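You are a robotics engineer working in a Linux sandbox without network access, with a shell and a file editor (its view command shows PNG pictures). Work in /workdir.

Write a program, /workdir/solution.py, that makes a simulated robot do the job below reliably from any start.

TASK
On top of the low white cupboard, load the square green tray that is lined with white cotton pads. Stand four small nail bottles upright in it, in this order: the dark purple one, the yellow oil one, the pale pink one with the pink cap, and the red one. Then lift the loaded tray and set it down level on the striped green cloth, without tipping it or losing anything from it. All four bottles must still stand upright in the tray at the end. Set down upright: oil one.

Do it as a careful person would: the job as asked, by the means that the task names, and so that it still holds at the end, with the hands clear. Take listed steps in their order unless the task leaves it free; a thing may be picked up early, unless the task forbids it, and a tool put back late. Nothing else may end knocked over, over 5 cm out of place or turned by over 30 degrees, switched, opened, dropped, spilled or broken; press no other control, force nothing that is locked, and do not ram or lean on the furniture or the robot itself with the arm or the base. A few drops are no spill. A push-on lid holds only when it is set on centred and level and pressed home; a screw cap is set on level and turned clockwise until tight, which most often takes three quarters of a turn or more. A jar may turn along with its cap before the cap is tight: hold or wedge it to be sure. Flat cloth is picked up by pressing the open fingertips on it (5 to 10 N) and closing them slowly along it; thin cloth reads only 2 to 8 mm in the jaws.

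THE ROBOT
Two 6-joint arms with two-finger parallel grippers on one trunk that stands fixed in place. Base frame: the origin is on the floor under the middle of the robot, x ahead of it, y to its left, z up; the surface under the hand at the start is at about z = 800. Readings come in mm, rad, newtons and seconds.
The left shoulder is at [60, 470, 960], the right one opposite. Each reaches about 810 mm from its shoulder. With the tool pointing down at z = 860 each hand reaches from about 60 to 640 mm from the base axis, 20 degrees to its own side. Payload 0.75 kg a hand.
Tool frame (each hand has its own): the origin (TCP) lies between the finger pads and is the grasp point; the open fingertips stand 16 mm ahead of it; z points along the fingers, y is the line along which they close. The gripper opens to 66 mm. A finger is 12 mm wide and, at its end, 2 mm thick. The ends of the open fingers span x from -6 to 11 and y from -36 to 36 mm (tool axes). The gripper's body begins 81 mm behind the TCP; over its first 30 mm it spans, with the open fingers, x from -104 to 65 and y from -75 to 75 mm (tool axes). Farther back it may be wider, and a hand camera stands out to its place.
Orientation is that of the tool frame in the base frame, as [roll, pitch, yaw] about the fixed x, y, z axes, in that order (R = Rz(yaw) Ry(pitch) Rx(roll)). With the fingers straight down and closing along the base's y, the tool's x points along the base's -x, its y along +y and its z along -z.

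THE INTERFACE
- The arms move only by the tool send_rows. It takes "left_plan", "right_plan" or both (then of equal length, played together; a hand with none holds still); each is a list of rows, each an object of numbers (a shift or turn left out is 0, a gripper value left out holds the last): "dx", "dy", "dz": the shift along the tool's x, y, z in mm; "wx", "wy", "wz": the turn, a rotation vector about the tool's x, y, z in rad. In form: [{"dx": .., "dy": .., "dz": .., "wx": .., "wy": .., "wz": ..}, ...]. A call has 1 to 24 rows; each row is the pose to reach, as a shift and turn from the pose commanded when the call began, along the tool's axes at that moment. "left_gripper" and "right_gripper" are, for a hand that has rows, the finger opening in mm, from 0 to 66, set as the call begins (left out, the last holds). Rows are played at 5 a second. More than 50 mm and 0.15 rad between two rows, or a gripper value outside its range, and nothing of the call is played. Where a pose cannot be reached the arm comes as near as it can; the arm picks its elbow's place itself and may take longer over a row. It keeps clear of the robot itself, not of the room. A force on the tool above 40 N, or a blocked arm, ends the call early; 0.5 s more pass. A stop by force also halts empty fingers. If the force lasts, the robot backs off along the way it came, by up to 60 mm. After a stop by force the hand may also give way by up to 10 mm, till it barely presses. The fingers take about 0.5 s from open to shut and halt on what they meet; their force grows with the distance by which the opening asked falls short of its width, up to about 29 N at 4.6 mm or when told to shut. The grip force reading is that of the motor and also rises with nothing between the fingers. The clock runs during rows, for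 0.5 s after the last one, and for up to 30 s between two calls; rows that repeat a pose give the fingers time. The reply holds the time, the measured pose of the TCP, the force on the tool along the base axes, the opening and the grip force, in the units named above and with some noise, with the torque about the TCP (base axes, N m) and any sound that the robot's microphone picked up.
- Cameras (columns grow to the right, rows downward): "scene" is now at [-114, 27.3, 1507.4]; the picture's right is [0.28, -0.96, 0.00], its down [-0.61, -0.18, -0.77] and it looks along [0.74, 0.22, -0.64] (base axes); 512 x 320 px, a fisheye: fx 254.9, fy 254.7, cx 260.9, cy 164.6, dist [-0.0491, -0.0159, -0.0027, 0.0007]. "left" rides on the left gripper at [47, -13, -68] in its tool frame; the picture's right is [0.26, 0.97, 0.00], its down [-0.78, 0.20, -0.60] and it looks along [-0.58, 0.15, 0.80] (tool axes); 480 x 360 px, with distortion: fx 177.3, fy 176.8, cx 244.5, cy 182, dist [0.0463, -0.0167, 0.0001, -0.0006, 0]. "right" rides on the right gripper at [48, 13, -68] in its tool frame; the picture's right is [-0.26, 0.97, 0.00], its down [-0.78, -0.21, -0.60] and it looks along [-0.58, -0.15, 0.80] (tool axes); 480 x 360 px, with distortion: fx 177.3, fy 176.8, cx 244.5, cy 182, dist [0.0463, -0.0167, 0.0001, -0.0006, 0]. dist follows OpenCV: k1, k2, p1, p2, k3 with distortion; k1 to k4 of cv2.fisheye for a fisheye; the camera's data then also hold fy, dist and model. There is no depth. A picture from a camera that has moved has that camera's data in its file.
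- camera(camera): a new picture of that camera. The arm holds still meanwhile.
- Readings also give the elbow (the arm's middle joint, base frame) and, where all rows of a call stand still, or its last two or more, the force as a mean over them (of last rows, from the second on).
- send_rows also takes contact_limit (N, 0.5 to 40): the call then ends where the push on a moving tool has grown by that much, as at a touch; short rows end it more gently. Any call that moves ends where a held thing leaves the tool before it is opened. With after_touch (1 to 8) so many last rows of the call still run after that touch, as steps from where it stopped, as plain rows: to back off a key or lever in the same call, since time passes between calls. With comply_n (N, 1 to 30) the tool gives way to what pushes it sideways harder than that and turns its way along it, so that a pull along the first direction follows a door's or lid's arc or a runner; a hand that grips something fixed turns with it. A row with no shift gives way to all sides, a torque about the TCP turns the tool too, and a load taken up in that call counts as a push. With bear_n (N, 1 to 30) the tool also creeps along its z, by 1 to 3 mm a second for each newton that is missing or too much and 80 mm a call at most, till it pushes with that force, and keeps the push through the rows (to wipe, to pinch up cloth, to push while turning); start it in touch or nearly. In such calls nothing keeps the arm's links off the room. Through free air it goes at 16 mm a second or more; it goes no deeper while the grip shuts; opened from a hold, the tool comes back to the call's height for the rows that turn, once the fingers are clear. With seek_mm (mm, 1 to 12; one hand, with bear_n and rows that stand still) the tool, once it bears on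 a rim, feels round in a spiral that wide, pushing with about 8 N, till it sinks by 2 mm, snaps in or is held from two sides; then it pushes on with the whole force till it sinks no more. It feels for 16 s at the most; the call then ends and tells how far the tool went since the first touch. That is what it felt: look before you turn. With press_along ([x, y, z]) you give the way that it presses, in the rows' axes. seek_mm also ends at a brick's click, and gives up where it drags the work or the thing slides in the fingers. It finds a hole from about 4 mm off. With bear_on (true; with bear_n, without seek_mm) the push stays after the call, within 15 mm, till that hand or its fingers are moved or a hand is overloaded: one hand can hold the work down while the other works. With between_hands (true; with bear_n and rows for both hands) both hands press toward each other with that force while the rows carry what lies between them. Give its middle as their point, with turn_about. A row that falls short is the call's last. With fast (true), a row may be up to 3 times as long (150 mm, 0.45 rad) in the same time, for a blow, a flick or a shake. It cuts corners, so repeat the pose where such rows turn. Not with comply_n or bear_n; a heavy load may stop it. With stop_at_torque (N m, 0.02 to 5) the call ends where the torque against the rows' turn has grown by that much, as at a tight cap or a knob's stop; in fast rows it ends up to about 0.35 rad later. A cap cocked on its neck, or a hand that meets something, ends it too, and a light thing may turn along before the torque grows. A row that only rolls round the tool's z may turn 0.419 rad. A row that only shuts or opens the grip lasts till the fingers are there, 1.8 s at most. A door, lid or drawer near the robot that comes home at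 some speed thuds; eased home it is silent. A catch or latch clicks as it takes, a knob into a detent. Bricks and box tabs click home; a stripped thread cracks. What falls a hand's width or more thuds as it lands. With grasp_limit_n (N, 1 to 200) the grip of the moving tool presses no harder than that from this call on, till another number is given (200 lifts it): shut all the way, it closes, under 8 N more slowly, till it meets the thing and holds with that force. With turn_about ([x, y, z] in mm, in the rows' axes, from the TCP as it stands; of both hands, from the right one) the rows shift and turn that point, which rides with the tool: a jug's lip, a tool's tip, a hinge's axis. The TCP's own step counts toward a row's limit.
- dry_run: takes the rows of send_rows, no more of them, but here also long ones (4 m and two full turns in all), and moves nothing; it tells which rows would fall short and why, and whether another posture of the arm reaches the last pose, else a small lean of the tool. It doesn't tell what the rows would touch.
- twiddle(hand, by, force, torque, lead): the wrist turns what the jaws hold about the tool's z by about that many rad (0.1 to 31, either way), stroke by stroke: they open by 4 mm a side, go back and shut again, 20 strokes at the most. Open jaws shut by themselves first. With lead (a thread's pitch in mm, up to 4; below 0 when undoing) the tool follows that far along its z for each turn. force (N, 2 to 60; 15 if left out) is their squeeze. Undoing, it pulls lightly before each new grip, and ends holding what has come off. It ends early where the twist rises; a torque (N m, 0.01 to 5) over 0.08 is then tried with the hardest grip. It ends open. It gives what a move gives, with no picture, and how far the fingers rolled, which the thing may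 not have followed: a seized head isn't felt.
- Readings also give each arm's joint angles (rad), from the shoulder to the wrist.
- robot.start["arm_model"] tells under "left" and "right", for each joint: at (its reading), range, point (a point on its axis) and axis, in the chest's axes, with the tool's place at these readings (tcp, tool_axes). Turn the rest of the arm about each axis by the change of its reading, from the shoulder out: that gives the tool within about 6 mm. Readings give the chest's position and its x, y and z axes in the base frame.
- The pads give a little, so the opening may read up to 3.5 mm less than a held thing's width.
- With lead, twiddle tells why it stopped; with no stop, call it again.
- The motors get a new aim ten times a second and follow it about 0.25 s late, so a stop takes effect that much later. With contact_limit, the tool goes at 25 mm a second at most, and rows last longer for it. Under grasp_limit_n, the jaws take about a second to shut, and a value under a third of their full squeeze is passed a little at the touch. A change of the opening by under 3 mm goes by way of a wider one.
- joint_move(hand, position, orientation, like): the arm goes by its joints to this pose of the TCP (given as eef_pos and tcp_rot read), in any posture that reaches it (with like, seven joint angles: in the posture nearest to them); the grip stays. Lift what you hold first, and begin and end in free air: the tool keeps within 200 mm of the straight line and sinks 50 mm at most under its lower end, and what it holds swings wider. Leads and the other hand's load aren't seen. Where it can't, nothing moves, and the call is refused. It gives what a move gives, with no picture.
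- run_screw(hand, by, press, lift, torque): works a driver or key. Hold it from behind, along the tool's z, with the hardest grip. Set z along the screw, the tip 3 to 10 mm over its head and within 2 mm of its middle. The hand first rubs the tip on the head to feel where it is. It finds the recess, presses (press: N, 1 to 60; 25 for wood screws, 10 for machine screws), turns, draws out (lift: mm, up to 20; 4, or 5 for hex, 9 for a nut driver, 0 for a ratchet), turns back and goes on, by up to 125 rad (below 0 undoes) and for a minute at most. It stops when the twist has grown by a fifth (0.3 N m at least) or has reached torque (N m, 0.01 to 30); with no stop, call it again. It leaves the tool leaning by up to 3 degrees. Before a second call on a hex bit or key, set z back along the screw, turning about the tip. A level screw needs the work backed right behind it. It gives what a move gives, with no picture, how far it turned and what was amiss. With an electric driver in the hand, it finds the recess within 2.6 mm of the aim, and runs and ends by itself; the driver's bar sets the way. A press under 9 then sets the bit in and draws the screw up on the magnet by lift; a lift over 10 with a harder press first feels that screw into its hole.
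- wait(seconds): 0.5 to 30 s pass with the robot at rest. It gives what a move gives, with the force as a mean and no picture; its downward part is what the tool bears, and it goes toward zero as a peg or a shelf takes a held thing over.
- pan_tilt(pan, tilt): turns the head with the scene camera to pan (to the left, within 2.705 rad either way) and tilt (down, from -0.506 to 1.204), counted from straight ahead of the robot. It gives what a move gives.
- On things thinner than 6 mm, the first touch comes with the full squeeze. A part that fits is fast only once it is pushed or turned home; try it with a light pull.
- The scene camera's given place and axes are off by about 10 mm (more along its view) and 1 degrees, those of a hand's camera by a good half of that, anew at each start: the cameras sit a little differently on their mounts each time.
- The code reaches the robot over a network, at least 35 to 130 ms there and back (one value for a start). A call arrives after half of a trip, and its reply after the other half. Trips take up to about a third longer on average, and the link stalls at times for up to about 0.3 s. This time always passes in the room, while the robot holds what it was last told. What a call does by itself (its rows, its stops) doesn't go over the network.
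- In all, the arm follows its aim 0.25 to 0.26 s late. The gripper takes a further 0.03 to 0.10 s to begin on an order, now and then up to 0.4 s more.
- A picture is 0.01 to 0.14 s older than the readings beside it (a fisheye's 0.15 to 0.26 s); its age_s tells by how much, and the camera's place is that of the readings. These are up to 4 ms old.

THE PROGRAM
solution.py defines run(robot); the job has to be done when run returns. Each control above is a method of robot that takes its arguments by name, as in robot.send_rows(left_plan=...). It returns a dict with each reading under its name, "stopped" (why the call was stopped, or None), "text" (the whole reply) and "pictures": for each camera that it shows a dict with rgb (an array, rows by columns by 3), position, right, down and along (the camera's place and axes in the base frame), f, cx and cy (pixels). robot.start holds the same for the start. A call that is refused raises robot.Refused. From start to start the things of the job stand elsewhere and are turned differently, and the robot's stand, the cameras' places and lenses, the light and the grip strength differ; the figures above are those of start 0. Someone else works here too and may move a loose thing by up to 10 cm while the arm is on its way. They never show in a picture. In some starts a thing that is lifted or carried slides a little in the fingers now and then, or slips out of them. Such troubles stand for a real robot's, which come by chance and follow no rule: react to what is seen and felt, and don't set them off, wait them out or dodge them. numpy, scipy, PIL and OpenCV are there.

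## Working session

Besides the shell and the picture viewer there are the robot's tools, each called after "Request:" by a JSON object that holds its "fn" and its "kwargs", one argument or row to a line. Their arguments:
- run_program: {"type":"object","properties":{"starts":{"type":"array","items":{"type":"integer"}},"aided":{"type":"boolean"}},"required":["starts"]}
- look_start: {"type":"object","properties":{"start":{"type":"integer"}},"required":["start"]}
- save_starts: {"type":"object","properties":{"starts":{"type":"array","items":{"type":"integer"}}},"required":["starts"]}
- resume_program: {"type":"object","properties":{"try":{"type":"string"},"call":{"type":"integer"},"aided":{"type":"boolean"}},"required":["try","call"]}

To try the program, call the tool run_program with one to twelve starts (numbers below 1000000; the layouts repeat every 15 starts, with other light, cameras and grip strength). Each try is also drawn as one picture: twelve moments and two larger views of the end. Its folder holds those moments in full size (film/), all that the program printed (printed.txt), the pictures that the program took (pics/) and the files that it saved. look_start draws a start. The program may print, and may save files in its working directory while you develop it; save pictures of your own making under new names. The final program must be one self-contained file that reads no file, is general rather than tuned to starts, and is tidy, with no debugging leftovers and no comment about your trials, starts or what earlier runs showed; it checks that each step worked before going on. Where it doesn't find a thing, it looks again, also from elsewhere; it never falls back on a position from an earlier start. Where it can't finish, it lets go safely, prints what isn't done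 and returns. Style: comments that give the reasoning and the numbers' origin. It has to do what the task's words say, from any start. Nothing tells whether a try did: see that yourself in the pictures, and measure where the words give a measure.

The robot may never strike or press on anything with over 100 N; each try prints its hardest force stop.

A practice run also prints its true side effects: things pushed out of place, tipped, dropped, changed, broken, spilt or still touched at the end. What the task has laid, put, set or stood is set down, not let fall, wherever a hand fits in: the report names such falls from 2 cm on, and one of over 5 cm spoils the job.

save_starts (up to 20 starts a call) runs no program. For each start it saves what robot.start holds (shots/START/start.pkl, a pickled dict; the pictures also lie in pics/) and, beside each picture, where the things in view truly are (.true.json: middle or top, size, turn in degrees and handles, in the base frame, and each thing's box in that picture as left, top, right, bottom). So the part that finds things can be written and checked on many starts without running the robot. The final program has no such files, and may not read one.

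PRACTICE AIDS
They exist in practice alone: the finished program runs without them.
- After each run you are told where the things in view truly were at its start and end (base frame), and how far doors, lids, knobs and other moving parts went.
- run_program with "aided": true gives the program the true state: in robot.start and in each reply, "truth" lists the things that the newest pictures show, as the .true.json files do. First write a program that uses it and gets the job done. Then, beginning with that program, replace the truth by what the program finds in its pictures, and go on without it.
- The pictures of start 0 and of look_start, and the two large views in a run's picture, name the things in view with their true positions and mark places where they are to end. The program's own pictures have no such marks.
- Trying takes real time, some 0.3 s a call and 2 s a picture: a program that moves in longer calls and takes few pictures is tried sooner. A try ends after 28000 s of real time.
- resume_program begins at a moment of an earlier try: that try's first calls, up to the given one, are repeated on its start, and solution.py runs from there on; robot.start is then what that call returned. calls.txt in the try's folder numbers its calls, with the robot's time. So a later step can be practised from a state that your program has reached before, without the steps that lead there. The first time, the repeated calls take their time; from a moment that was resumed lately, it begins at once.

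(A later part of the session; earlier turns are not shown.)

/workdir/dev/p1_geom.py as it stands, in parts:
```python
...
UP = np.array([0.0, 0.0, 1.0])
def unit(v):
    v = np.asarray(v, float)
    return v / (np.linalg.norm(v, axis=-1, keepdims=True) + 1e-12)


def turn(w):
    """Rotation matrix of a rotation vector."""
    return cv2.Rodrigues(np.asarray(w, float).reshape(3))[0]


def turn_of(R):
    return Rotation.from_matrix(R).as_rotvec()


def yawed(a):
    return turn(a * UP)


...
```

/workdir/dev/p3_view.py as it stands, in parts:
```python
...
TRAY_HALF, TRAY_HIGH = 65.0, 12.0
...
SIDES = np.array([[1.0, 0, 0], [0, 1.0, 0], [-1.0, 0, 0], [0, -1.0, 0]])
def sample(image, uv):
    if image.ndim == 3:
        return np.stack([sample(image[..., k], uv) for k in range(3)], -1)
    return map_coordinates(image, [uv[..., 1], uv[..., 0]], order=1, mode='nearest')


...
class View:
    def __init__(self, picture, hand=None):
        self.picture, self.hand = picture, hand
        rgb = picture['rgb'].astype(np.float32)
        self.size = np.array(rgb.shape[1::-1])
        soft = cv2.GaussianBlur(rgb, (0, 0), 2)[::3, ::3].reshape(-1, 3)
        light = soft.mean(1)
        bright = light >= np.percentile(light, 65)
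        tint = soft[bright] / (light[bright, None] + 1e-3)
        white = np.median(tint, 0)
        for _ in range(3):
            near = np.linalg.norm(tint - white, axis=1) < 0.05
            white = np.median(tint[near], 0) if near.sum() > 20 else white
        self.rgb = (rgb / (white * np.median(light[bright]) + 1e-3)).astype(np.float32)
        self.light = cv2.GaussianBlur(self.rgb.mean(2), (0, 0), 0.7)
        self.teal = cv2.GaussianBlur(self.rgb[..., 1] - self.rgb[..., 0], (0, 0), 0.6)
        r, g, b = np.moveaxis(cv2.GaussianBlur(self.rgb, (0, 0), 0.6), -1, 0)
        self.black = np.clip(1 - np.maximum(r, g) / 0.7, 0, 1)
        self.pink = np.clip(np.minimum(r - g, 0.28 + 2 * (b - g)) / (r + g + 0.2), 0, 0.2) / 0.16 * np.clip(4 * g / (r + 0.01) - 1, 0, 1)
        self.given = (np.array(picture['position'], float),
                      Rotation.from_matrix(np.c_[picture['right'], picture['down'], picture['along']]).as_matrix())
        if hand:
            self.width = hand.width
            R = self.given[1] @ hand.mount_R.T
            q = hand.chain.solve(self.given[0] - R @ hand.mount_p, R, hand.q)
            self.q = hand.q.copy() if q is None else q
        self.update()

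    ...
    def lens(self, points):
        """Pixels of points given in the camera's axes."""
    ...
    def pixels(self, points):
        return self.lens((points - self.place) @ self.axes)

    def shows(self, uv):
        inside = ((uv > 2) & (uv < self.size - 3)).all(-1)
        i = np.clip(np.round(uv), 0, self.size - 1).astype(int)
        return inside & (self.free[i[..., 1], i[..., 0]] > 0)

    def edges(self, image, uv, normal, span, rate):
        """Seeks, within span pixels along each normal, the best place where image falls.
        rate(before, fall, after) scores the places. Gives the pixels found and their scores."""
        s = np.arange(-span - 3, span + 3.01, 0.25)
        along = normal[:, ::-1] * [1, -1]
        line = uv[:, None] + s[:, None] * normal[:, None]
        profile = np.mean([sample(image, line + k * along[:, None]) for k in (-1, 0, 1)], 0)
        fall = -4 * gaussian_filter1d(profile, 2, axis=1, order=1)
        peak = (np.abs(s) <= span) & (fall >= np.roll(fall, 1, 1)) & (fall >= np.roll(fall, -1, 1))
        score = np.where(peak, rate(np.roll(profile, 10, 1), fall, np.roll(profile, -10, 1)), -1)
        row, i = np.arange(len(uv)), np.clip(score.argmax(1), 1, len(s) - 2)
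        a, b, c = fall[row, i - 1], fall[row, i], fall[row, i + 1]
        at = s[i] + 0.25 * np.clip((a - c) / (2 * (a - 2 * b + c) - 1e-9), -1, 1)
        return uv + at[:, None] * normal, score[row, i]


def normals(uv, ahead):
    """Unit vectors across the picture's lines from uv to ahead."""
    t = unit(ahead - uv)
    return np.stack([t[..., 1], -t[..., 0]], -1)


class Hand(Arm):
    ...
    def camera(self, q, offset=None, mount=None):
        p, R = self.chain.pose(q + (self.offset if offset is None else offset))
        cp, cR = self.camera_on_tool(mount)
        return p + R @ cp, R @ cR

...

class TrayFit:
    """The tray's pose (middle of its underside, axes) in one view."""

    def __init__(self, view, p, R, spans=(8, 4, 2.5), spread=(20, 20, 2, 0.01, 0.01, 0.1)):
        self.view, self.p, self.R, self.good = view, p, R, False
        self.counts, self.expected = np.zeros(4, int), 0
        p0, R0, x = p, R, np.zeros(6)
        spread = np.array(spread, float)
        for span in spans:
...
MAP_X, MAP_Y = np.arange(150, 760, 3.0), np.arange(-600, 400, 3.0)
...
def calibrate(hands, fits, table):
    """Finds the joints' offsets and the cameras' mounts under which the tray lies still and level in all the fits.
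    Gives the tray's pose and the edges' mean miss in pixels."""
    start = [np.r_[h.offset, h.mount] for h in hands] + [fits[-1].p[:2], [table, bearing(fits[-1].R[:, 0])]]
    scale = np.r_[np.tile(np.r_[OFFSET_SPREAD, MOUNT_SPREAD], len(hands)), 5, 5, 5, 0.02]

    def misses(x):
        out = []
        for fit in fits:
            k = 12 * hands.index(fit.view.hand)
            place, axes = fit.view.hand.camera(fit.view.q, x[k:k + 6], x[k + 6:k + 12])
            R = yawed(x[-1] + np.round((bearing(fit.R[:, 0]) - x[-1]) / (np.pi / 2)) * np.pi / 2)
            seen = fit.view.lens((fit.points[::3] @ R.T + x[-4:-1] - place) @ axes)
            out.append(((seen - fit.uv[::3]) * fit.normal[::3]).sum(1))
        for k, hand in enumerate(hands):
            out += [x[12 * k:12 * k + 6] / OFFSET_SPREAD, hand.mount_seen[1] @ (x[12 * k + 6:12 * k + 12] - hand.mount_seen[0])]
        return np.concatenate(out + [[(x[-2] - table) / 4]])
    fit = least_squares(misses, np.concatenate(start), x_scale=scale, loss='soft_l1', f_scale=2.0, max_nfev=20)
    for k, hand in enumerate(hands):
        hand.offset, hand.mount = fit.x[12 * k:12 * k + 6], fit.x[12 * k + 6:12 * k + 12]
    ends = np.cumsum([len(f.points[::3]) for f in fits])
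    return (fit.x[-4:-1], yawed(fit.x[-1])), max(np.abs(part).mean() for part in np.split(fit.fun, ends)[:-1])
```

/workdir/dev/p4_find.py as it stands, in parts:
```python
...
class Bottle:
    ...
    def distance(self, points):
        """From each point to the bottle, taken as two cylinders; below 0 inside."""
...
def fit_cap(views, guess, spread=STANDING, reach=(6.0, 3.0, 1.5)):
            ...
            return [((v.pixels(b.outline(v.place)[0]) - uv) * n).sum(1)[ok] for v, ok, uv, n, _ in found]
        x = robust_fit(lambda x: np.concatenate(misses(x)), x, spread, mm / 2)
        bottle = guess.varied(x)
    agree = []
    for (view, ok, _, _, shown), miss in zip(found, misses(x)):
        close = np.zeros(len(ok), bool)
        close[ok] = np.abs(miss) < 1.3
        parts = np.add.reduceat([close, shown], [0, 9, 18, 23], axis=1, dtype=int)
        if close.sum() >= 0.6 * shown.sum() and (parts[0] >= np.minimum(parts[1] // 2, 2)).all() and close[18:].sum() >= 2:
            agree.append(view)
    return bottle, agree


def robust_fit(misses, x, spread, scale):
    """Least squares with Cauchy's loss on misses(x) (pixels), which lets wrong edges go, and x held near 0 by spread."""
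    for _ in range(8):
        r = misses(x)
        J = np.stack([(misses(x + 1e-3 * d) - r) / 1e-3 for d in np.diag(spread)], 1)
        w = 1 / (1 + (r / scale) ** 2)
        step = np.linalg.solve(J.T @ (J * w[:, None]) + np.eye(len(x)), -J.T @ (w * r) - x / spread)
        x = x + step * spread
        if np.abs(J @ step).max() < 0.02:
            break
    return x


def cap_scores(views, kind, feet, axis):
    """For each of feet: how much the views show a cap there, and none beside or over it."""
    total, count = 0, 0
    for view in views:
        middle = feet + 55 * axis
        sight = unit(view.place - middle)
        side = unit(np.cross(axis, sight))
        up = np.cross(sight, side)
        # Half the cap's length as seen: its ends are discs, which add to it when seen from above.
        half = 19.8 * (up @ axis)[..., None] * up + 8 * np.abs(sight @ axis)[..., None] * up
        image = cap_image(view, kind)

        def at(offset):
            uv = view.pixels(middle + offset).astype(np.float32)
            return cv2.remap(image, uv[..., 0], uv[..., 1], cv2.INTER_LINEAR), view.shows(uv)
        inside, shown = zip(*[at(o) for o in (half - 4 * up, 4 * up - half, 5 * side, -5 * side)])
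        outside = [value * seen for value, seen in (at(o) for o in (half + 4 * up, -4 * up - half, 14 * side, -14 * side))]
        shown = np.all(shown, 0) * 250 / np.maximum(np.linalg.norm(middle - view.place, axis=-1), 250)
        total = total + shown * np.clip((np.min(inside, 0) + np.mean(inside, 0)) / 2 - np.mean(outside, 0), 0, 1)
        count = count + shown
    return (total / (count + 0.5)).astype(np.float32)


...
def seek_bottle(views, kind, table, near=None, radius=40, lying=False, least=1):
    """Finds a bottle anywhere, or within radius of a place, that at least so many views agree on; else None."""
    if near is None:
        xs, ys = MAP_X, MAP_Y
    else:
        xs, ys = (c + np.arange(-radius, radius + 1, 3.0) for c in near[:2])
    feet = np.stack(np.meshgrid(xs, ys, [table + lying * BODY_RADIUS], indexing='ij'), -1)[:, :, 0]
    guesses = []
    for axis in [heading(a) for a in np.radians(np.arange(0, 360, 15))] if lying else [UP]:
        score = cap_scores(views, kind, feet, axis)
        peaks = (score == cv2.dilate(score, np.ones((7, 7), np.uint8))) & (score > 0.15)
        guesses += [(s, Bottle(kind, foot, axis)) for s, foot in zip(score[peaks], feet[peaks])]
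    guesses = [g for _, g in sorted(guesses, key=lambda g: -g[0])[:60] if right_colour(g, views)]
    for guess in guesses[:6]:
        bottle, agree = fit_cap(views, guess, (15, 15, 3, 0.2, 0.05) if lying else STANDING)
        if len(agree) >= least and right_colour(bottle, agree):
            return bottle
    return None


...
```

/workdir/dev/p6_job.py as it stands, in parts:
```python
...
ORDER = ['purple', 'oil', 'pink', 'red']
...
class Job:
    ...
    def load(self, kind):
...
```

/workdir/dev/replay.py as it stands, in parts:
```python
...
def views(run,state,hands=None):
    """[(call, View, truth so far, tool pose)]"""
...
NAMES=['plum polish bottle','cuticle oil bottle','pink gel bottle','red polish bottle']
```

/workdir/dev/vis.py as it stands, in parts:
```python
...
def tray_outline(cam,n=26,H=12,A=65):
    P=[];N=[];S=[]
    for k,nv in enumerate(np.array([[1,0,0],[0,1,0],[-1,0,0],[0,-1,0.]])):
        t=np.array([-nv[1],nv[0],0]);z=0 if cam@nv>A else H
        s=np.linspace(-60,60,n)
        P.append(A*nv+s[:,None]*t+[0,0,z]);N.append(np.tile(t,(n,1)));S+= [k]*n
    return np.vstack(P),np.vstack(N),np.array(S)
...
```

```bash
cd /workdir; ls runs runs/012_start1; cat runs/012_start1/trace.txt; cat dev/spy.py dev/replay.py dev/showrun.py dev/an14.py dev/an15.py; cat solution.py
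```

```text
runs:
002_start7
003_start0
004_start1
004_start2
004_start3
004_start4
004_start5
004_start8
005_start0
006_start0
007_start2
008_start0
009_start0
010_start0
011_start0
012_start1

runs/012_start1:
calls.txt
film
film.png
log.pkl
pics
printed.txt
solution.py
state.pkl
trace.txt
40 50s get_ready miss 0.6 14 tray (-1.0,-0.1,7.8) cloth (-1.0,0.0,7.8) (0.1,-0.8,6.6) (0.8,-0.1,7.0) (-1.3,1.2,8.5) (-1.1,1.4,6.9) (0.6,-0.8,0.2,-1.7,0.3,-0.2)
44 83s find_bottle purple (545.2,-90.6,806.1) 0.0 true (545.0,-90.0,800.0) tilt 0 yaw -90.0
49 90s pick purple tool (24.2,-0.0,67.0) err (-0.8,-0.9,6.8) tilt 0.1 true (545.0,-90.0,800.0) tilt 1 yaw -90.0 w 17.1
51 92s in_hand purple tool (25.9,-0.6,65.8) err (-2.7,-2.2,7.1) tilt 2.2 true (545.0,-91.0,812.0) tilt 1 yaw -90.0 w 17.1
54 98s in_hand purple tool (25.9,0.2,66.1) err (-2.6,-2.0,7.2) tilt 0.8 true (400.0,-17.0,815.0) tilt 1 yaw -75.0 w 17.1
60 107s let_go purple seen-spot (1.2,0.3,-1.1) err (-0.9,-0.4,6.7) true (399.0,-18.0,802.0) tilt 0 yaw -74.0
65 114s pick oil tool (40.2,0.0,61.0) err (-1.7,-1.8,7.0) tilt 0.1 true (546.0,10.0,801.0) tilt 2 yaw -90.0 w 16.7
67 116s in_hand oil tool (38.2,-0.0,61.3) err (-0.4,-1.0,8.4) tilt 1.0 true (544.0,9.0,810.0) tilt 2 yaw -90.0 w 16.7
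70 120s in_hand oil tool (38.9,1.1,61.0) err (-2.1,-1.6,7.2) tilt 1.3 true (443.0,-23.0,816.0) tilt 2 yaw -85.0 w 16.7
75 128s let_go oil seen-spot (1.8,1.1,-1.8) err (0.1,-0.1,6.1) true (444.0,-21.0,802.0) tilt 0 yaw -85.0
79 133s find_bottle pink (498.3,99.9,808.8) 0.1 true (500.0,100.0,800.0) tilt 0 yaw -90.0
86 142s pick pink tool (46.6,0.0,54.3) err (-0.7,0.2,7.6) tilt 0.2 true (500.0,99.0,800.0) tilt 1 yaw -90.0 w 17.1
88 144s in_hand pink tool (46.6,0.0,54.3) err (-0.5,-0.1,7.5) tilt 0.7 true (499.0,97.0,811.0) tilt 1 yaw -90.0 w 17.1
91 148s in_hand pink tool (46.9,-0.0,54.3) err (-0.8,0.4,6.3) tilt 0.6 true (445.0,29.0,815.0) tilt 2 yaw -60.0 w 17.1
96 155s let_go pink seen-spot (1.1,-0.7,-0.7) err (-0.7,0.8,7.1) true (446.0,28.0,802.0) tilt 0 yaw -61.0
108 169s pick red tool (35.1,0.0,63.3) err (-1.0,-1.7,7.7) tilt 0.2 true (390.0,110.0,801.0) tilt 1 yaw -90.0 w 16.7
110 172s in_hand red tool (34.7,0.2,62.4) err (-1.2,-1.6,8.7) tilt 0.3 true (391.0,110.0,815.0) tilt 1 yaw -90.0 w 16.7
113 175s in_hand red tool (35.2,0.7,61.7) err (-2.0,-1.8,8.6) tilt 1.1 true (384.0,50.0,817.0) tilt 1 yaw -93.0 w 16.7
118 183s let_go red seen-spot (2.1,1.3,-1.4) err (-0.6,0.3,6.4) true (386.0,50.0,802.0) tilt 0 yaw -92.0
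120 187s find_cloth (2.0,0.0,7.8)
122 191s find_tray (-1.6,0.5,7.8) true (400.0,1.0,800.0) tilt 0 yaw -19.0
134 212s pinch (380.8,-58.1,830.6) 0.4
137 215s tray_in_hand (379.5,-58.3,856.3) 0.4 true (399.0,3.0,820.0) tilt 5 yaw -20.0 [5, 5, 5, 5]
143 222s tray_in_hand (430.6,-312.0,857.6) 0.8 true (429.0,-248.0,824.0) tilt 5 yaw 0.0 [5, 5, 5, 5]
146 229s tray_in_hand (430.9,-311.4,831.4) 0.4 true (428.0,-247.0,805.0) tilt 1 yaw 0.0 [1, 1, 1, 2]
157 find_tray MISHAP the right arm was stopped: stopped in row 12 (right hand): the force on the tool passed its limit at 40 N (the readings are from after the stop) (hand on the other arm); the commanded pose is now the measured one
Traceback (most recent call last):
  File "/workdir/dev/tracer.py", line 35, in run
    try: job.do()
         ~~~~~~^^
  File "/workdir/dev/p6_job.py", line 304, in do
    self.carry_tray()
    ~~~~~~~~~~~~~~~^^
  File "/workdir/dev/p6_job.py", line 290, in carry_tray
    self.find_tray()
    ~~~~~~~~~~~~~~^^
  File "/workdir/dev/tracer.py", line 20, in g
    try:r=m(*a,**k)
          ~^^^^^^^^
  File "/workdir/dev/p6_job.py", line 64, in find_tray
    tray = self.fit_tray(self.look_at(target, 170 if target is self.tray[0] else 260, 15, swing))
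                         ~~~~~~~~~~~~^^^^^^^^^^^^^^^^^^^^^^^^^^^^^^^^^^^^^^^^^^^^^^^^^^^^^^^^^^^
  File "/workdir/dev/p6_job.py", line 34, in look_at
    hand.move(p, R, grip=66)
    ~~~~~~~~~^^^^^^^^^^^^^^^
  File "/workdir/dev/p2_arm.py", line 151, in move
    self.follow(self.line(p, R, step), grip, **options)
    ~~~~~~~~~~~^^^^^^^^^^^^^^^^^^^^^^^^^^^^^^^^^^^^^^^^
  File "/workdir/dev/p2_arm.py", line 142, in follow
    raise Mishap('the %s arm was stopped: %s' % (self.side, self.reply['stopped']))
p2_arm.Mishap: the right arm was stopped: stopped in row 12 (right hand): the force on the tool passed its limit at 40 N (the readings are from after the stop) (hand on the other arm); the commanded pose is now the measured one

STOP 157 stopped in row 12 (right hand): the force on the tool passed its limit at 40 N (the readings are from after the stop) (hand on the other arm); the com
import pickle,numpy as np
np.set_printoptions(precision=2,suppress=True,linewidth=200)
class Spy:
    """logs every call and reply"""
    def __init__(s,robot,hide=False):
        s._r=robot;s.log=[];s.Refused=robot.Refused;s.start=robot.start
        s.T={};s._t(robot.start)
    def _t(s,r):
        t=r.get('truth')
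        if t:
            for x in (t['things'] if isinstance(t,dict) else t): s.T[x['name']]=x
    def __getattr__(s,n):
        f=getattr(s._r,n)
        def g(**k):
            r=f(**k);s._t(r);s.log.append((n,k,r));return r
        return g
    def save(s,name='log.pkl'): pickle.dump((s.start,s.log),open(name,'wb'))
from p3_view import *
from exp1 import load
import pickle
np.set_printoptions(precision=2,suppress=True,linewidth=200)
def views(run,state,hands=None):
    """[(call, View, truth so far, tool pose)]"""
    st,L=pickle.load(open(f'/workdir/runs/{run}/log.pkl','rb'))
    H,k=load(None,f'/workdir/runs/{state}');T={};out=[]
    for h in H.values():
        try:h.take(st)
        except: pass
    for i,(n,a,r) in enumerate(L):
        if 'right_eef_pos' in r:
            for h in H.values():h.take(r)
        t=r.get('truth')
        for x in (t['things'] if isinstance(t,dict) else t or []):T[x['name']]=x
        if n=='camera' and a['camera']!='scene':
            h=H[a['camera']];out.append((i+1,View(r['pictures'][h.side],h),dict(T),h.pose()))
    return out,H,k
def show(v,g=.6): return (np.clip(v.rgb/1.15,0,1)**g*255).astype(np.uint8)[...,::-1].copy()
NAMES=['plum polish bottle','cuticle oil bottle','pink gel bottle','red polish bottle']
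from replay import *
import sys
run=sys.argv[1];want=[int(x) for x in sys.argv[2].split(',')];cols=int(sys.argv[3]);sc=float(sys.argv[4]) if len(sys.argv)>4 else 1
st,L=pickle.load(open(f'/workdir/runs/{run}/log.pkl','rb'));ims=[]
for c in want:
    while L[c-1][0]!='camera':c+=1
    n,a,r=L[c-1];im=show(View(r['pictures'][a['camera']]));im=cv2.resize(im,(int(480*sc),int(360*sc)),interpolation=cv2.INTER_AREA);cv2.putText(im,f'{c} {a["camera"]}',(3,14),0,.5,(0,0,255),1);ims.append(im)
while len(ims)%cols:ims.append(ims[0]*0)
cv2.imwrite('/workdir/view/a.png',np.vstack([np.hstack(ims[i:i+cols]) for i in range(0,len(ims),cols)]))
from replay import *
from p6_job import *
import sys
for run,stt in(('012_start1','012_start1/state.pkl'),('009_start0','009_start0/s1.pkl')):
    V,H,k=views(run,stt);z=k.get('table',k.get('z'));out=[];n=0
    for i,v,T,_ in V:
        if v.width<30:continue
        for kind,name in zip(ORDER,NAMES):
            if name not in T or T[name]['centre'][2]>826:continue
            f=np.array(T[name]['centre'])+[0,0,z-823];b=Bottle(kind,f)
            if v.shows(v.pixels(b.outline(v.place)[0])).mean()<.95 or not v.shows(v.pixels(f+15*UP)) or np.linalg.norm(v.place-f)>260:continue
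            r=seek_bottle([v],kind,z,f+[7,5,0]);n+=1
            if r is None or np.linalg.norm(r.foot-f)>5:out.append((i,kind,r and np.round(r.foot-f).tolist()))
    print(run,n,out)
from replay import *
from p6_job import *
import sys
ims=[]
run=sys.argv[1];cases=eval(sys.argv[2])
V,H,k=views(run,run+'/state.pkl');z=k['table']
for i,v,T,_ in V:
    for c,n in cases:
        if c!=i:continue
        kind=ORDER[n];t=T[NAMES[n]];f=np.array(t['centre'])+[0,0,z-823];b=Bottle(kind,f)
        xs=np.arange(-40,41,3.);feet=f*[1,1,0]+np.stack(np.meshgrid(xs,xs,[z],indexing='ij'),-1)[:,:,0];sc=cap_scores([v],kind,feet,UP);r=Bottle(kind,feet.reshape(-1,3)[sc.argmax()])
        r2,ag=fit_cap([v],r)
        u=v.pixels(f+45*UP);s=150/np.linalg.norm(v.pixels(f)-v.pixels(f+90*UP)).clip(45,200)*1.5
        M=np.array([[s,0,130-s*u[0]],[0,s,150-s*u[1]]]);col_=[]
        for src in(show(v),cv2.cvtColor((np.clip(cap_image(v,kind),0,1.25)*200).astype(np.uint8),8)):
            im=cv2.warpAffine(src,M,(260,300),flags=cv2.INTER_CUBIC)
            for bb,col in((r,(0,0,255)),(r2,(0,255,0))):
                for q in v.pixels(bb.outline(v.place)[0]):cv2.circle(im,tuple(np.round(M@np.r_[q,1]).astype(int).tolist()),1,col,-1)
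            cv2.putText(im,f'{i} {kind} {len(ag)} {np.round(r2.foot-f)} {sc.max():.2f}',(2,12),0,.42,(255,100,0));col_.append(im)
        ims.append(np.vstack(col_))
cv2.imwrite('../view/a.png',np.hstack(ims))
import sys; sys.path.insert(0,'/workdir/dev')
from tracer import run
```

View /workdir/runs/012_start1/film.png

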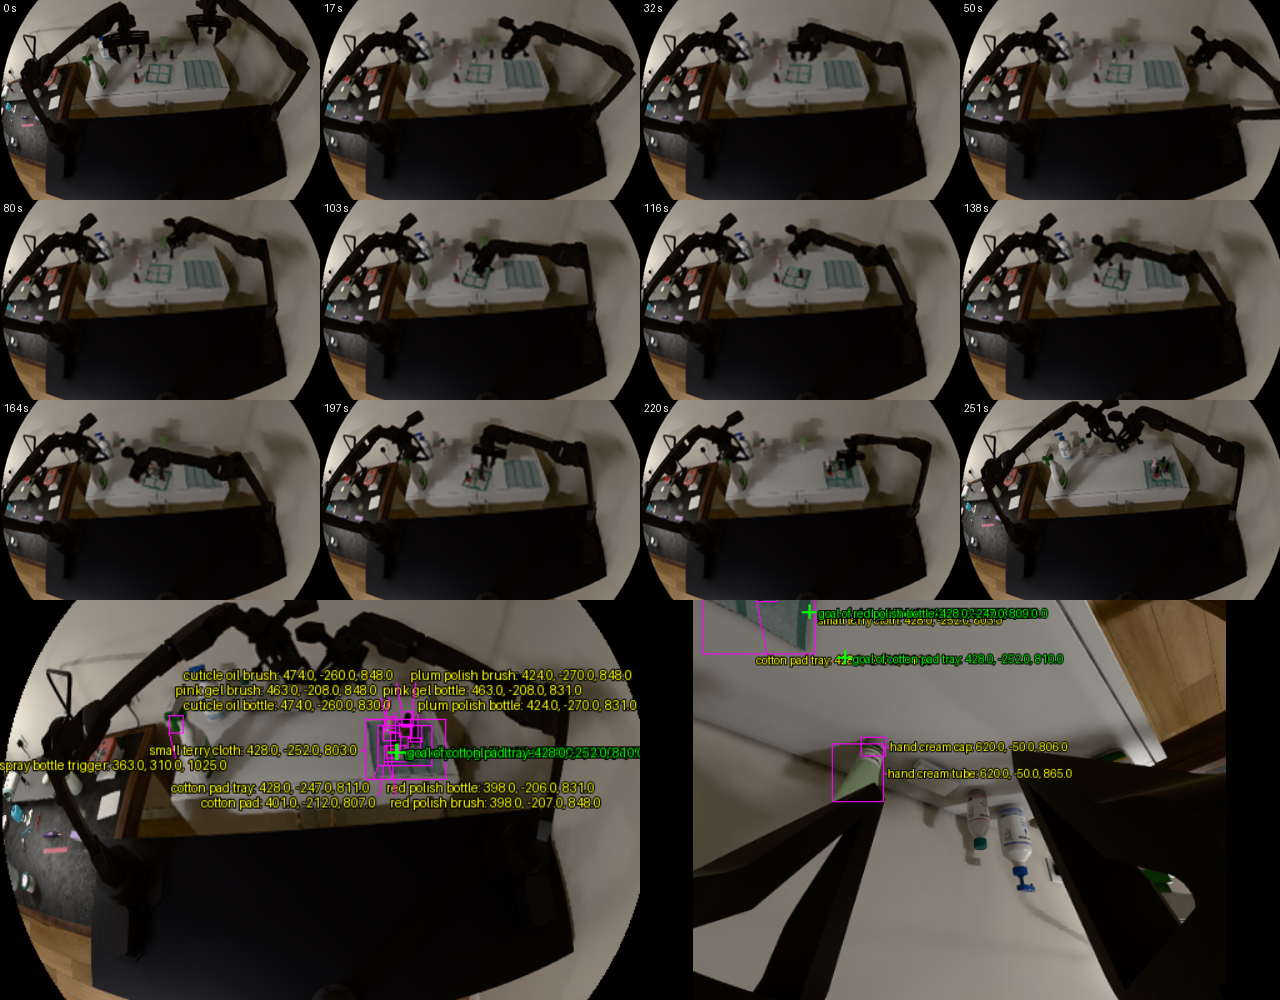

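```bash
cd /workdir/dev; python - <<'E'
import pickle
st,L=pickle.load(open('/workdir/runs/012_start1/log.pkl','rb'))
print([(i+1,a['camera'][0]) for i,(n,a,r) in enumerate(L) if n=='camera' and i>118])
print([k for k in L[130][2].keys()], L[130][2]['pictures'].keys())
for i in range(124,135):
    n,a,r=L[i]
    if n=='send_rows' and 'right_plan' in a: print(i+1,r['right_eef_pos'],r['right_force'],r['right_grip_width'])
E
python showrun.py 012_start1 129,136,137,142,143,149 3 1
```

```text
[(120, 'r'), (122, 'r'), (124, 'l'), (126, 'r'), (129, 'r'), (136, 'l'), (137, 'r'), (141, 'l'), (142, 'l'), (143, 'r'), (145, 'l'), (146, 'r'), (150, 'r'), (152, 'r'), (154, 'r'), (156, 'r')]
['stopped', 'text', 'clock', 'left_eef_pos', 'left_tcp_rot', 'left_force', 'left_moment', 'left_grip_width', 'left_finger_force', 'left_joint angles', 'left_elbow', 'right_eef_pos', 'right_tcp_rot', 'right_force', 'right_moment', 'right_grip_width', 'right_finger_force', 'right_joint angles', 'right_elbow', "right joints allow a turn about the tool's z of", 'chest position', 'chest axes', 'head pan, tilt', 'truth', 'pictures'] dict_keys([])
125 [379.6, -56.8, 924.9] [5.5, 5.4, 0.0] 12.5
127 [379.8, -58.6, 840.0] [-5.0, -7.7, -2.4] 12.5
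128 [379.7, -59.1, 838.5] [-2.0, -3.3, -1.5] 12.5
130 [381.0, -57.1, 824.2] [0.2, -0.5, 2.2] 12.5
131 [380.9, -57.3, 824.0] [0.5, 0.5, 2.3] 12.5
132 [381.0, -57.6, 824.0] [-0.9, -1.3, 3.0] 12.5
133 [381.1, -57.9, 824.0] [-7.3, -8.3, 0.9] 12.5
134 [381.0, -57.8, 824.2] [-7.0, -8.9, 0.2] 0.4
135 [379.7, -57.7, 849.9] [0.6, 0.3, -3.7] 0.4
```

View /workdir/view/a.png

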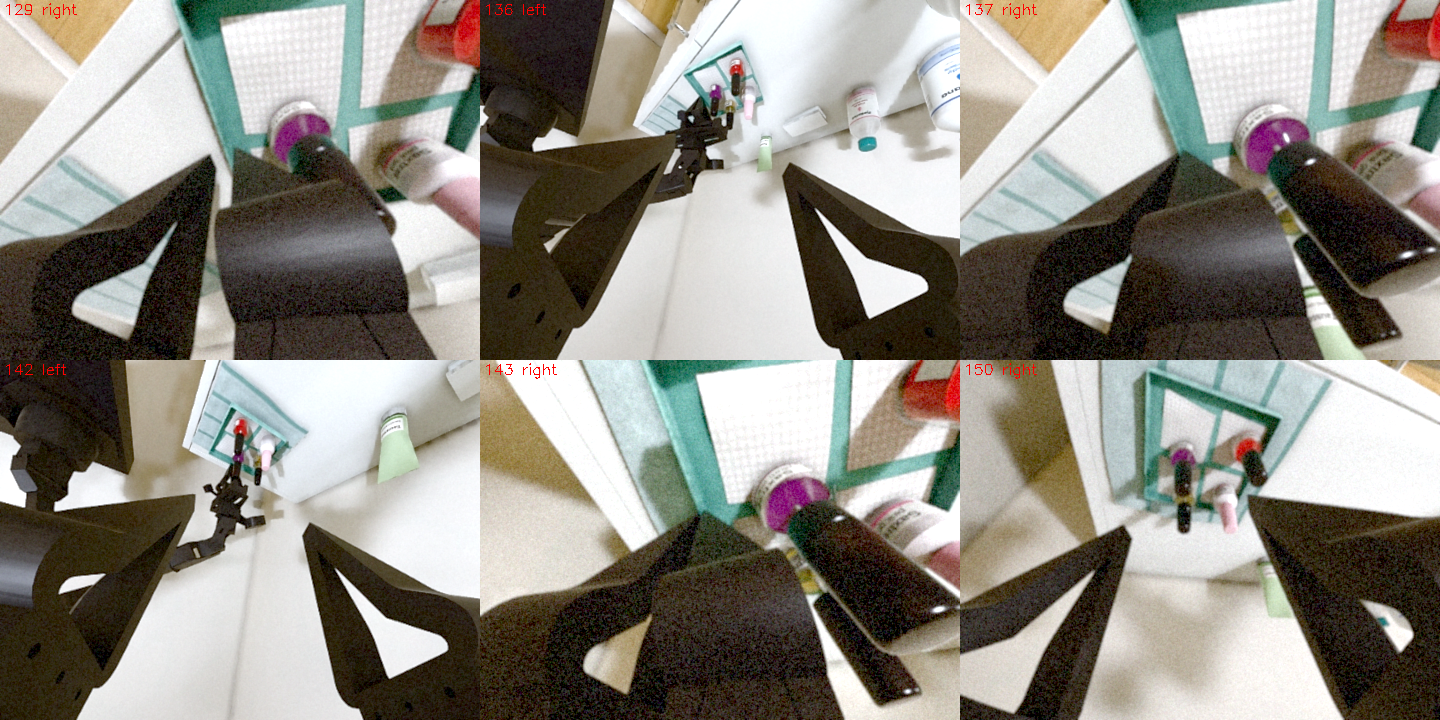

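```bash
cd /workdir/dev; cat > an16.py <<'E'
from replay import *
V,H,k=views('012_start1','012_start1/state.pkl');z=k['table']
for i,v,T,_ in V:
    if i not in(120,142,145,150,122):continue
    t=T['cotton pad tray'];c=np.array(t['centre'])+[0,0,z-806];R=yawed(np.radians(t['yaw']))
    cl=np.array(T['small terry cloth']['centre'])+[0,0,z-799]
    def s(P):
        uv=v.pixels(P);uv=uv[v.shows(uv)];x=sample(v.rgb,uv);return np.percentile(x[:,1]/x[:,0],[10,50,90]),np.median(x,0)
    ring=np.array([61*n+u*np.cross(UP,n)+5*UP for n in SIDES for u in np.arange(-55,56,3)])
    ring2=np.array([84*n+u*np.cross(UP,n) for n in SIDES for u in np.arange(-80,81,3)])
    print(i,'tray',*s(c+ring@R.T),'cloth',*s(cl+ring2))
E
python an16.py
```

```text
120 tray [0.85 2.08 5.21] [0.14 0.26 0.21] cloth [1.13 1.16 1.21] [0.7  0.81 0.85]
122 tray [0.91 2.01 7.12] [0.13 0.22 0.14] cloth [1.1  1.12 1.14] [0.64 0.72 0.73]
142 tray [0.82 1.4  4.03] [0.34 0.45 0.43] cloth [0.82 1.2  1.52] [0.64 0.78 0.82]
145 tray [0.82 1.77 3.6 ] [0.22 0.46 0.45] cloth [0.95 1.21 1.49] [0.63 0.77 0.81]
150 tray [0.85 2.52 8.47] [0.08 0.25 0.16] cloth [0.88 1.15 1.23] [0.65 0.75 0.75]/workdir/dev/an16.py:8: RuntimeWarning: divide by zero encountered in divide
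  uv=v.pixels(P);uv=uv[v.shows(uv)];x=sample(v.rgb,uv);return np.percentile(x[:,1]/x[:,0],[10,50,90]),np.median(x,0)
```

```bash
cd /workdir/dev; python - <<'E'
import re
s=open('p3_view.py').read()
a=s.index('class TrayFit:');b=s.index('MAP_X, MAP_Y')
new='''def tray_outline(eye):
    """Points on the tray's outline (tray frame), and their walls: a wall's foot where its outer face shows, else its top."""
    s = np.linspace(-60, 60, 40)[:, None]
    points = [TRAY_HALF * n + s * np.cross(UP, n) + UP * (0 if eye @ n > TRAY_HALF else TRAY_HIGH) for n in SIDES]
    return np.vstack(points), np.repeat(np.arange(4), len(s))


class TrayFit:
    """The tray's pose (middle of its underside, axes), fitted to its outline in the views.
    spread: how far it may be shifted, and turned about pivot; ground: green over red of what lies round it."""

    def __init__(self, views, p, R, spans=(8, 4, 2.5), spread=(20, 20, 2, 0.01, 0.01, 0.1), pivot=None, ground=1.0, bottles=()):
        self.p, self.R, self.good, self.sure = p, R, False, False
        pivot, x = p if pivot is None else pivot, np.zeros(6)

        def pose(x):
            return pivot + x[:3] + turn(x[3:]) @ (p - pivot), turn(x[3:]) @ R

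        def misses(x):
            p, R = pose(x)
            return np.concatenate([((v.pixels(p + points @ R.T) - uv) * n).sum(1) for v, points, uv, n in self.edges])
        for span in spans:
            self.edges, walls, expected = [], [], 0
            for view in views:
                points, wall = tray_outline(self.R.T @ (view.place - self.p))
                world = self.p + points @ self.R.T
                uv = view.pixels(world)
                normal = normals(uv, view.pixels(world + np.cross(UP, SIDES[wall]) @ self.R.T))
                normal *= np.sign(((view.pixels(world + SIDES[wall] @ self.R.T) - uv) * normal).sum(1))[:, None]
                # The robot is black: where the picture is, it hides the tray.
                shown = view.shows(uv) & ~view.behind(world, bottles) & (sample(view.light, uv + 3 * normal) > 0.2)
                uv, score = view.edges(view.teal(ground), uv, normal, span, lambda a, fall, b: fall - 0.3 * np.abs(b))
                ok = shown & (score > 0.012) & view.shows(uv) & (sample(view.light, uv + 3 * normal) > 0.2)
                self.edges.append((view, points[ok], uv[ok], normal[ok]))
                walls, expected = np.r_[walls, wall[ok]], expected + shown.sum()
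            if len(walls) < 12:
                return
            x = robust_fit(misses, x, np.array(spread, float), span / 6)
            self.p, self.R = pose(x)
        close = np.abs(misses(x)) < 1.0
        parts = np.split(close, np.cumsum([len(e[1]) for e in self.edges]))
        self.edges = [(e[0], *(a[ok] for a in e[1:])) for e, ok in zip(self.edges, parts)]
        self.counts, self.expected = np.bincount(walls[close].astype(int), minlength=4), expected
        self.good = min(self.counts[::2].sum(), self.counts[1::2].sum()) >= 10 and close.sum() >= 0.5 * expected
        self.sure = self.good and np.sort(self.counts)[1] >= 8 and close.sum() >= 0.6 * expected


'''
s=s[:a]+new+s[b:]
s=s.replace("""        self.teal = cv2.GaussianBlur(self.rgb[..., 1] - self.rgb[..., 0], (0, 0), 0.6)
""","")
s=s.replace('''    def edges(self, image''','''    def behind(self, points, bottles):
        """Which points the bottles hide."""
        sight = points[:, None] + np.arange(3, 150, 5.0)[:, None] * unit(self.place - points)[:, None]
        return np.any([b.distance(sight).min(1) < 3 for b in bottles] + [np.zeros(len(points), bool)], 0)

    def teal(self, ground):
        return cv2.GaussianBlur(self.rgb[..., 1] - ground * self.rgb[..., 0], (0, 0), 0.6)

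    def edges(self, image''')
s=s.replace('''            k = 12 * hands.index(fit.view.hand)
            place, axes = fit.view.hand.camera(fit.view.q, x[k:k + 6], x[k + 6:k + 12])
''','''            view, points, uv, normal = fit.edges[0]
            k = 12 * hands.index(view.hand)
            place, axes = view.hand.camera(view.q, x[k:k + 6], x[k + 6:k + 12])
''').replace('''            seen = fit.view.lens((fit.points[::3] @ R.T + x[-4:-1] - place) @ axes)
            out.append(((seen - fit.uv[::3]) * fit.normal[::3]).sum(1))''','''            seen = view.lens((points[::3] @ R.T + x[-4:-1] - place) @ axes)
            out.append(((seen - uv[::3]) * normal[::3]).sum(1))''').replace("len(f.points[::3])","len(f.edges[0][1][::3])")
# robust_fit moves to p1
f=open('p4_find.py').read();a=f.index('def robust_fit');b=f.index('def cap_scores')
open('p1_geom.py','a').write('\n\n'+f[a:b].rstrip()+'\n');f=f[:a]+f[b:]
f=f.replace("if close.sum() >= 0.6 * shown.sum() and (parts[0] >= np.minimum(parts[1] // 2, 2)).all() and close[18:].sum() >= 2:",
"if close.sum() >= 0.6 * shown.sum() and (parts[0, :2] >= np.minimum(parts[1, :2] // 2, 3)).all() and parts[0, 2:].max() >= 3:")
open('p4_find.py','w').write(f);open('p3_view.py','w').write(s)
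E
cat > an17.py <<'E'
from replay import *
from p6_job import *
import sys
run=sys.argv[1]
V,H,k=views(run,run+'/state.pkl');z=k['table'];rng=np.random.default_rng(0)
for i,v,T,_ in V:
    if i<40 or 'cotton pad tray' not in T:continue
    t=T['cotton pad tray'];c=np.array(t['centre'])+[0,0,z-806];R=yawed(np.radians(t['yaw']))
    B=[Bottle(kk,np.array(T[n]['centre'])+[0,0,z-823]) for kk,n in zip(ORDER,NAMES)]
    held=t['centre'][2]>815
    g=1.2 if c[1]<-200 else 1
    f=TrayFit([v],c+[3,-3,0]*np.array(not held),R@yawed(.03),ground=g,bottles=B,**(dict(pivot=H['right'].pose()[0]*0+c+R@[0,-63,0],spread=(2,2,3,.1,.1,.03)) if held else {}))
    if hasattr(f,'counts') and f.expected>30:print(i,v.hand.side[0],int(f.good),int(f.sure),f.counts,f.expected,np.round(f.p-c,1),np.round(np.degrees(turn_of(f.R@R.T)),1),t['tilt'])
E
python an17.py 012_start1; python an14.py
```

```text
42 r 1 0 [40 28  0  6] 76 [-1.3  0.3 -0.6] [-0.1  0.   0.7] 0
44 r 1 1 [40 25  6 17] 104 [-1.4  0.1 -0.4] [-0.2 -0.1  0.7] 0
46 r 1 0 [40 22  0  5] 74 [-1.5 -0.4 -0.1] [0.  0.1 0.7] 0
48 r 1 0 [34 10  0  0] 47 [-1.7 -0.4  0. ] [ 0.  -0.   0.8] 0
51 r 1 0 [37 16  0  0] 53 [-1.5 -0.9  0. ] [0.  0.  0.7] 0
52 l 1 1 [40 34 40 40] 154 [ 0.4 -1.3 -1.9] [-0.1  0.2  0.5] 0
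54 r 1 1 [19 10 29 20] 89 [-1.8  0.3  0.4] [0.2 0.  0.3] 0
60 r 1 1 [39  9 39 23] 135 [-1.8  0.4  0.4] [ 0.2 -0.   0.3] 0
68 l 1 1 [40 21 40 28] 130 [ 0.1 -0.5 -2.1] [0.2 0.2 0.5] 0
70 r 1 1 [17 14  9  0] 43 [-2.  -0.5  0.1] [ 0.  -0.1 -0.6] 0
75 r 1 1 [18 20 13  2] 61 [-1.3 -0.  -0.5] [ 0.   0.  -0.2] 0
79 r 1 0 [15 26  0  0] 46 [-0.4 -0.2 -0. ] [-0.   0.1 -0.2] 0
89 l 1 1 [26 25 35 27] 114 [ 0.7 -1.1 -2.6] [0.1 0.2 0.3] 0
98 r 0 0 [ 6 35  2  0] 44 [ 0.3  0.7 -1.4] [0.  0.1 0. ] 0
100 r 0 0 [ 0 35  0  0] 36 [ 3.3 -2.2  0. ] [ 0.   0.  -0.1] 0
102 r 0 0 [ 0 34  0  0] 36 [ 3.5 -1.7  0. ] [ 0.   0.  -0.1] 0
104 r 0 0 [ 0 35  0  0] 36 [ 3.3 -2.1  0. ] [ 0.   0.  -0.2] 0
106 r 0 0 [ 0 36  0  0] 36 [ 3.3 -2.   0. ] [ 0.   0.  -0.1] 0
110 r 0 0 [ 0 35  0  0] 36 [ 3.4 -1.8  0. ] [ 0.   0.  -0.2] 0
111 l 1 1 [ 0 16 36 15] 77 [-0.2 -0.  -0.9] [ 0.2 -0.1  0.1] 0
113 r 1 0 [ 7 10 13  0] 34 [-1.2  0.5 -0.4] [ 0.   0.  -0.1] 0
118 r 1 1 [11 10 18  0] 48 [-0.9  1.  -1.3] [ 0.1  0.1 -0.5] 0
120 r 1 1 [13  0 14 40] 106 [-1.3  2.   0.3] [-0.1 -0.1  0. ] 0
122 r 1 1 [17  7 37 33] 109 [-1.6  0.5  0.5] [ 0.2  0.  -0.2] 0
124 l 1 1 [13 38 40 27] 120 [-0.1 -0.2 -1.3] [ 0.1 -0.   0.1] 0
126 r 1 1 [ 9 13 14 30] 66 [-1.4  1.   0.8] [ 0.1 -0.   0.1] 0
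136 l 1 1 [12 37 40 18] 110 [ 0.  -1.2 -2.5] [-4.2  1.6  1.2] 5
141 l 1 1 [ 7 40 31 28] 123 [ 2.  -3.8  2.1] [-5.6  0.3  0.5] 5
142 l 1 1 [ 6 40 32 28] 123 [ 0.8 -3.2  2. ] [-5.5 -0.6  1.2] 5
145 l 1 1 [ 6 40 33 28] 123 [ 1.5 -3.9  0.5] [-0.  -0.2  0.3] 1
150 r 1 1 [ 5 12 24 26] 109 [-2.2 -1.2 -0.9] [0.  0.1 0.5] 0
152 r 0 0 [14  9  8 15] 97 [-1.8 -2.1 -1. ] [ 0.1  0.1 -1.1] 0
156 r 1 1 [ 7  8 26 29] 114 [-1.5 -1.6 -0.9] [ 0.1  0.1 -0.1] 0
012_start1 28 []
009_start0 17 [(122, 'purple', [4.0, 4.0, -2.0])]
```

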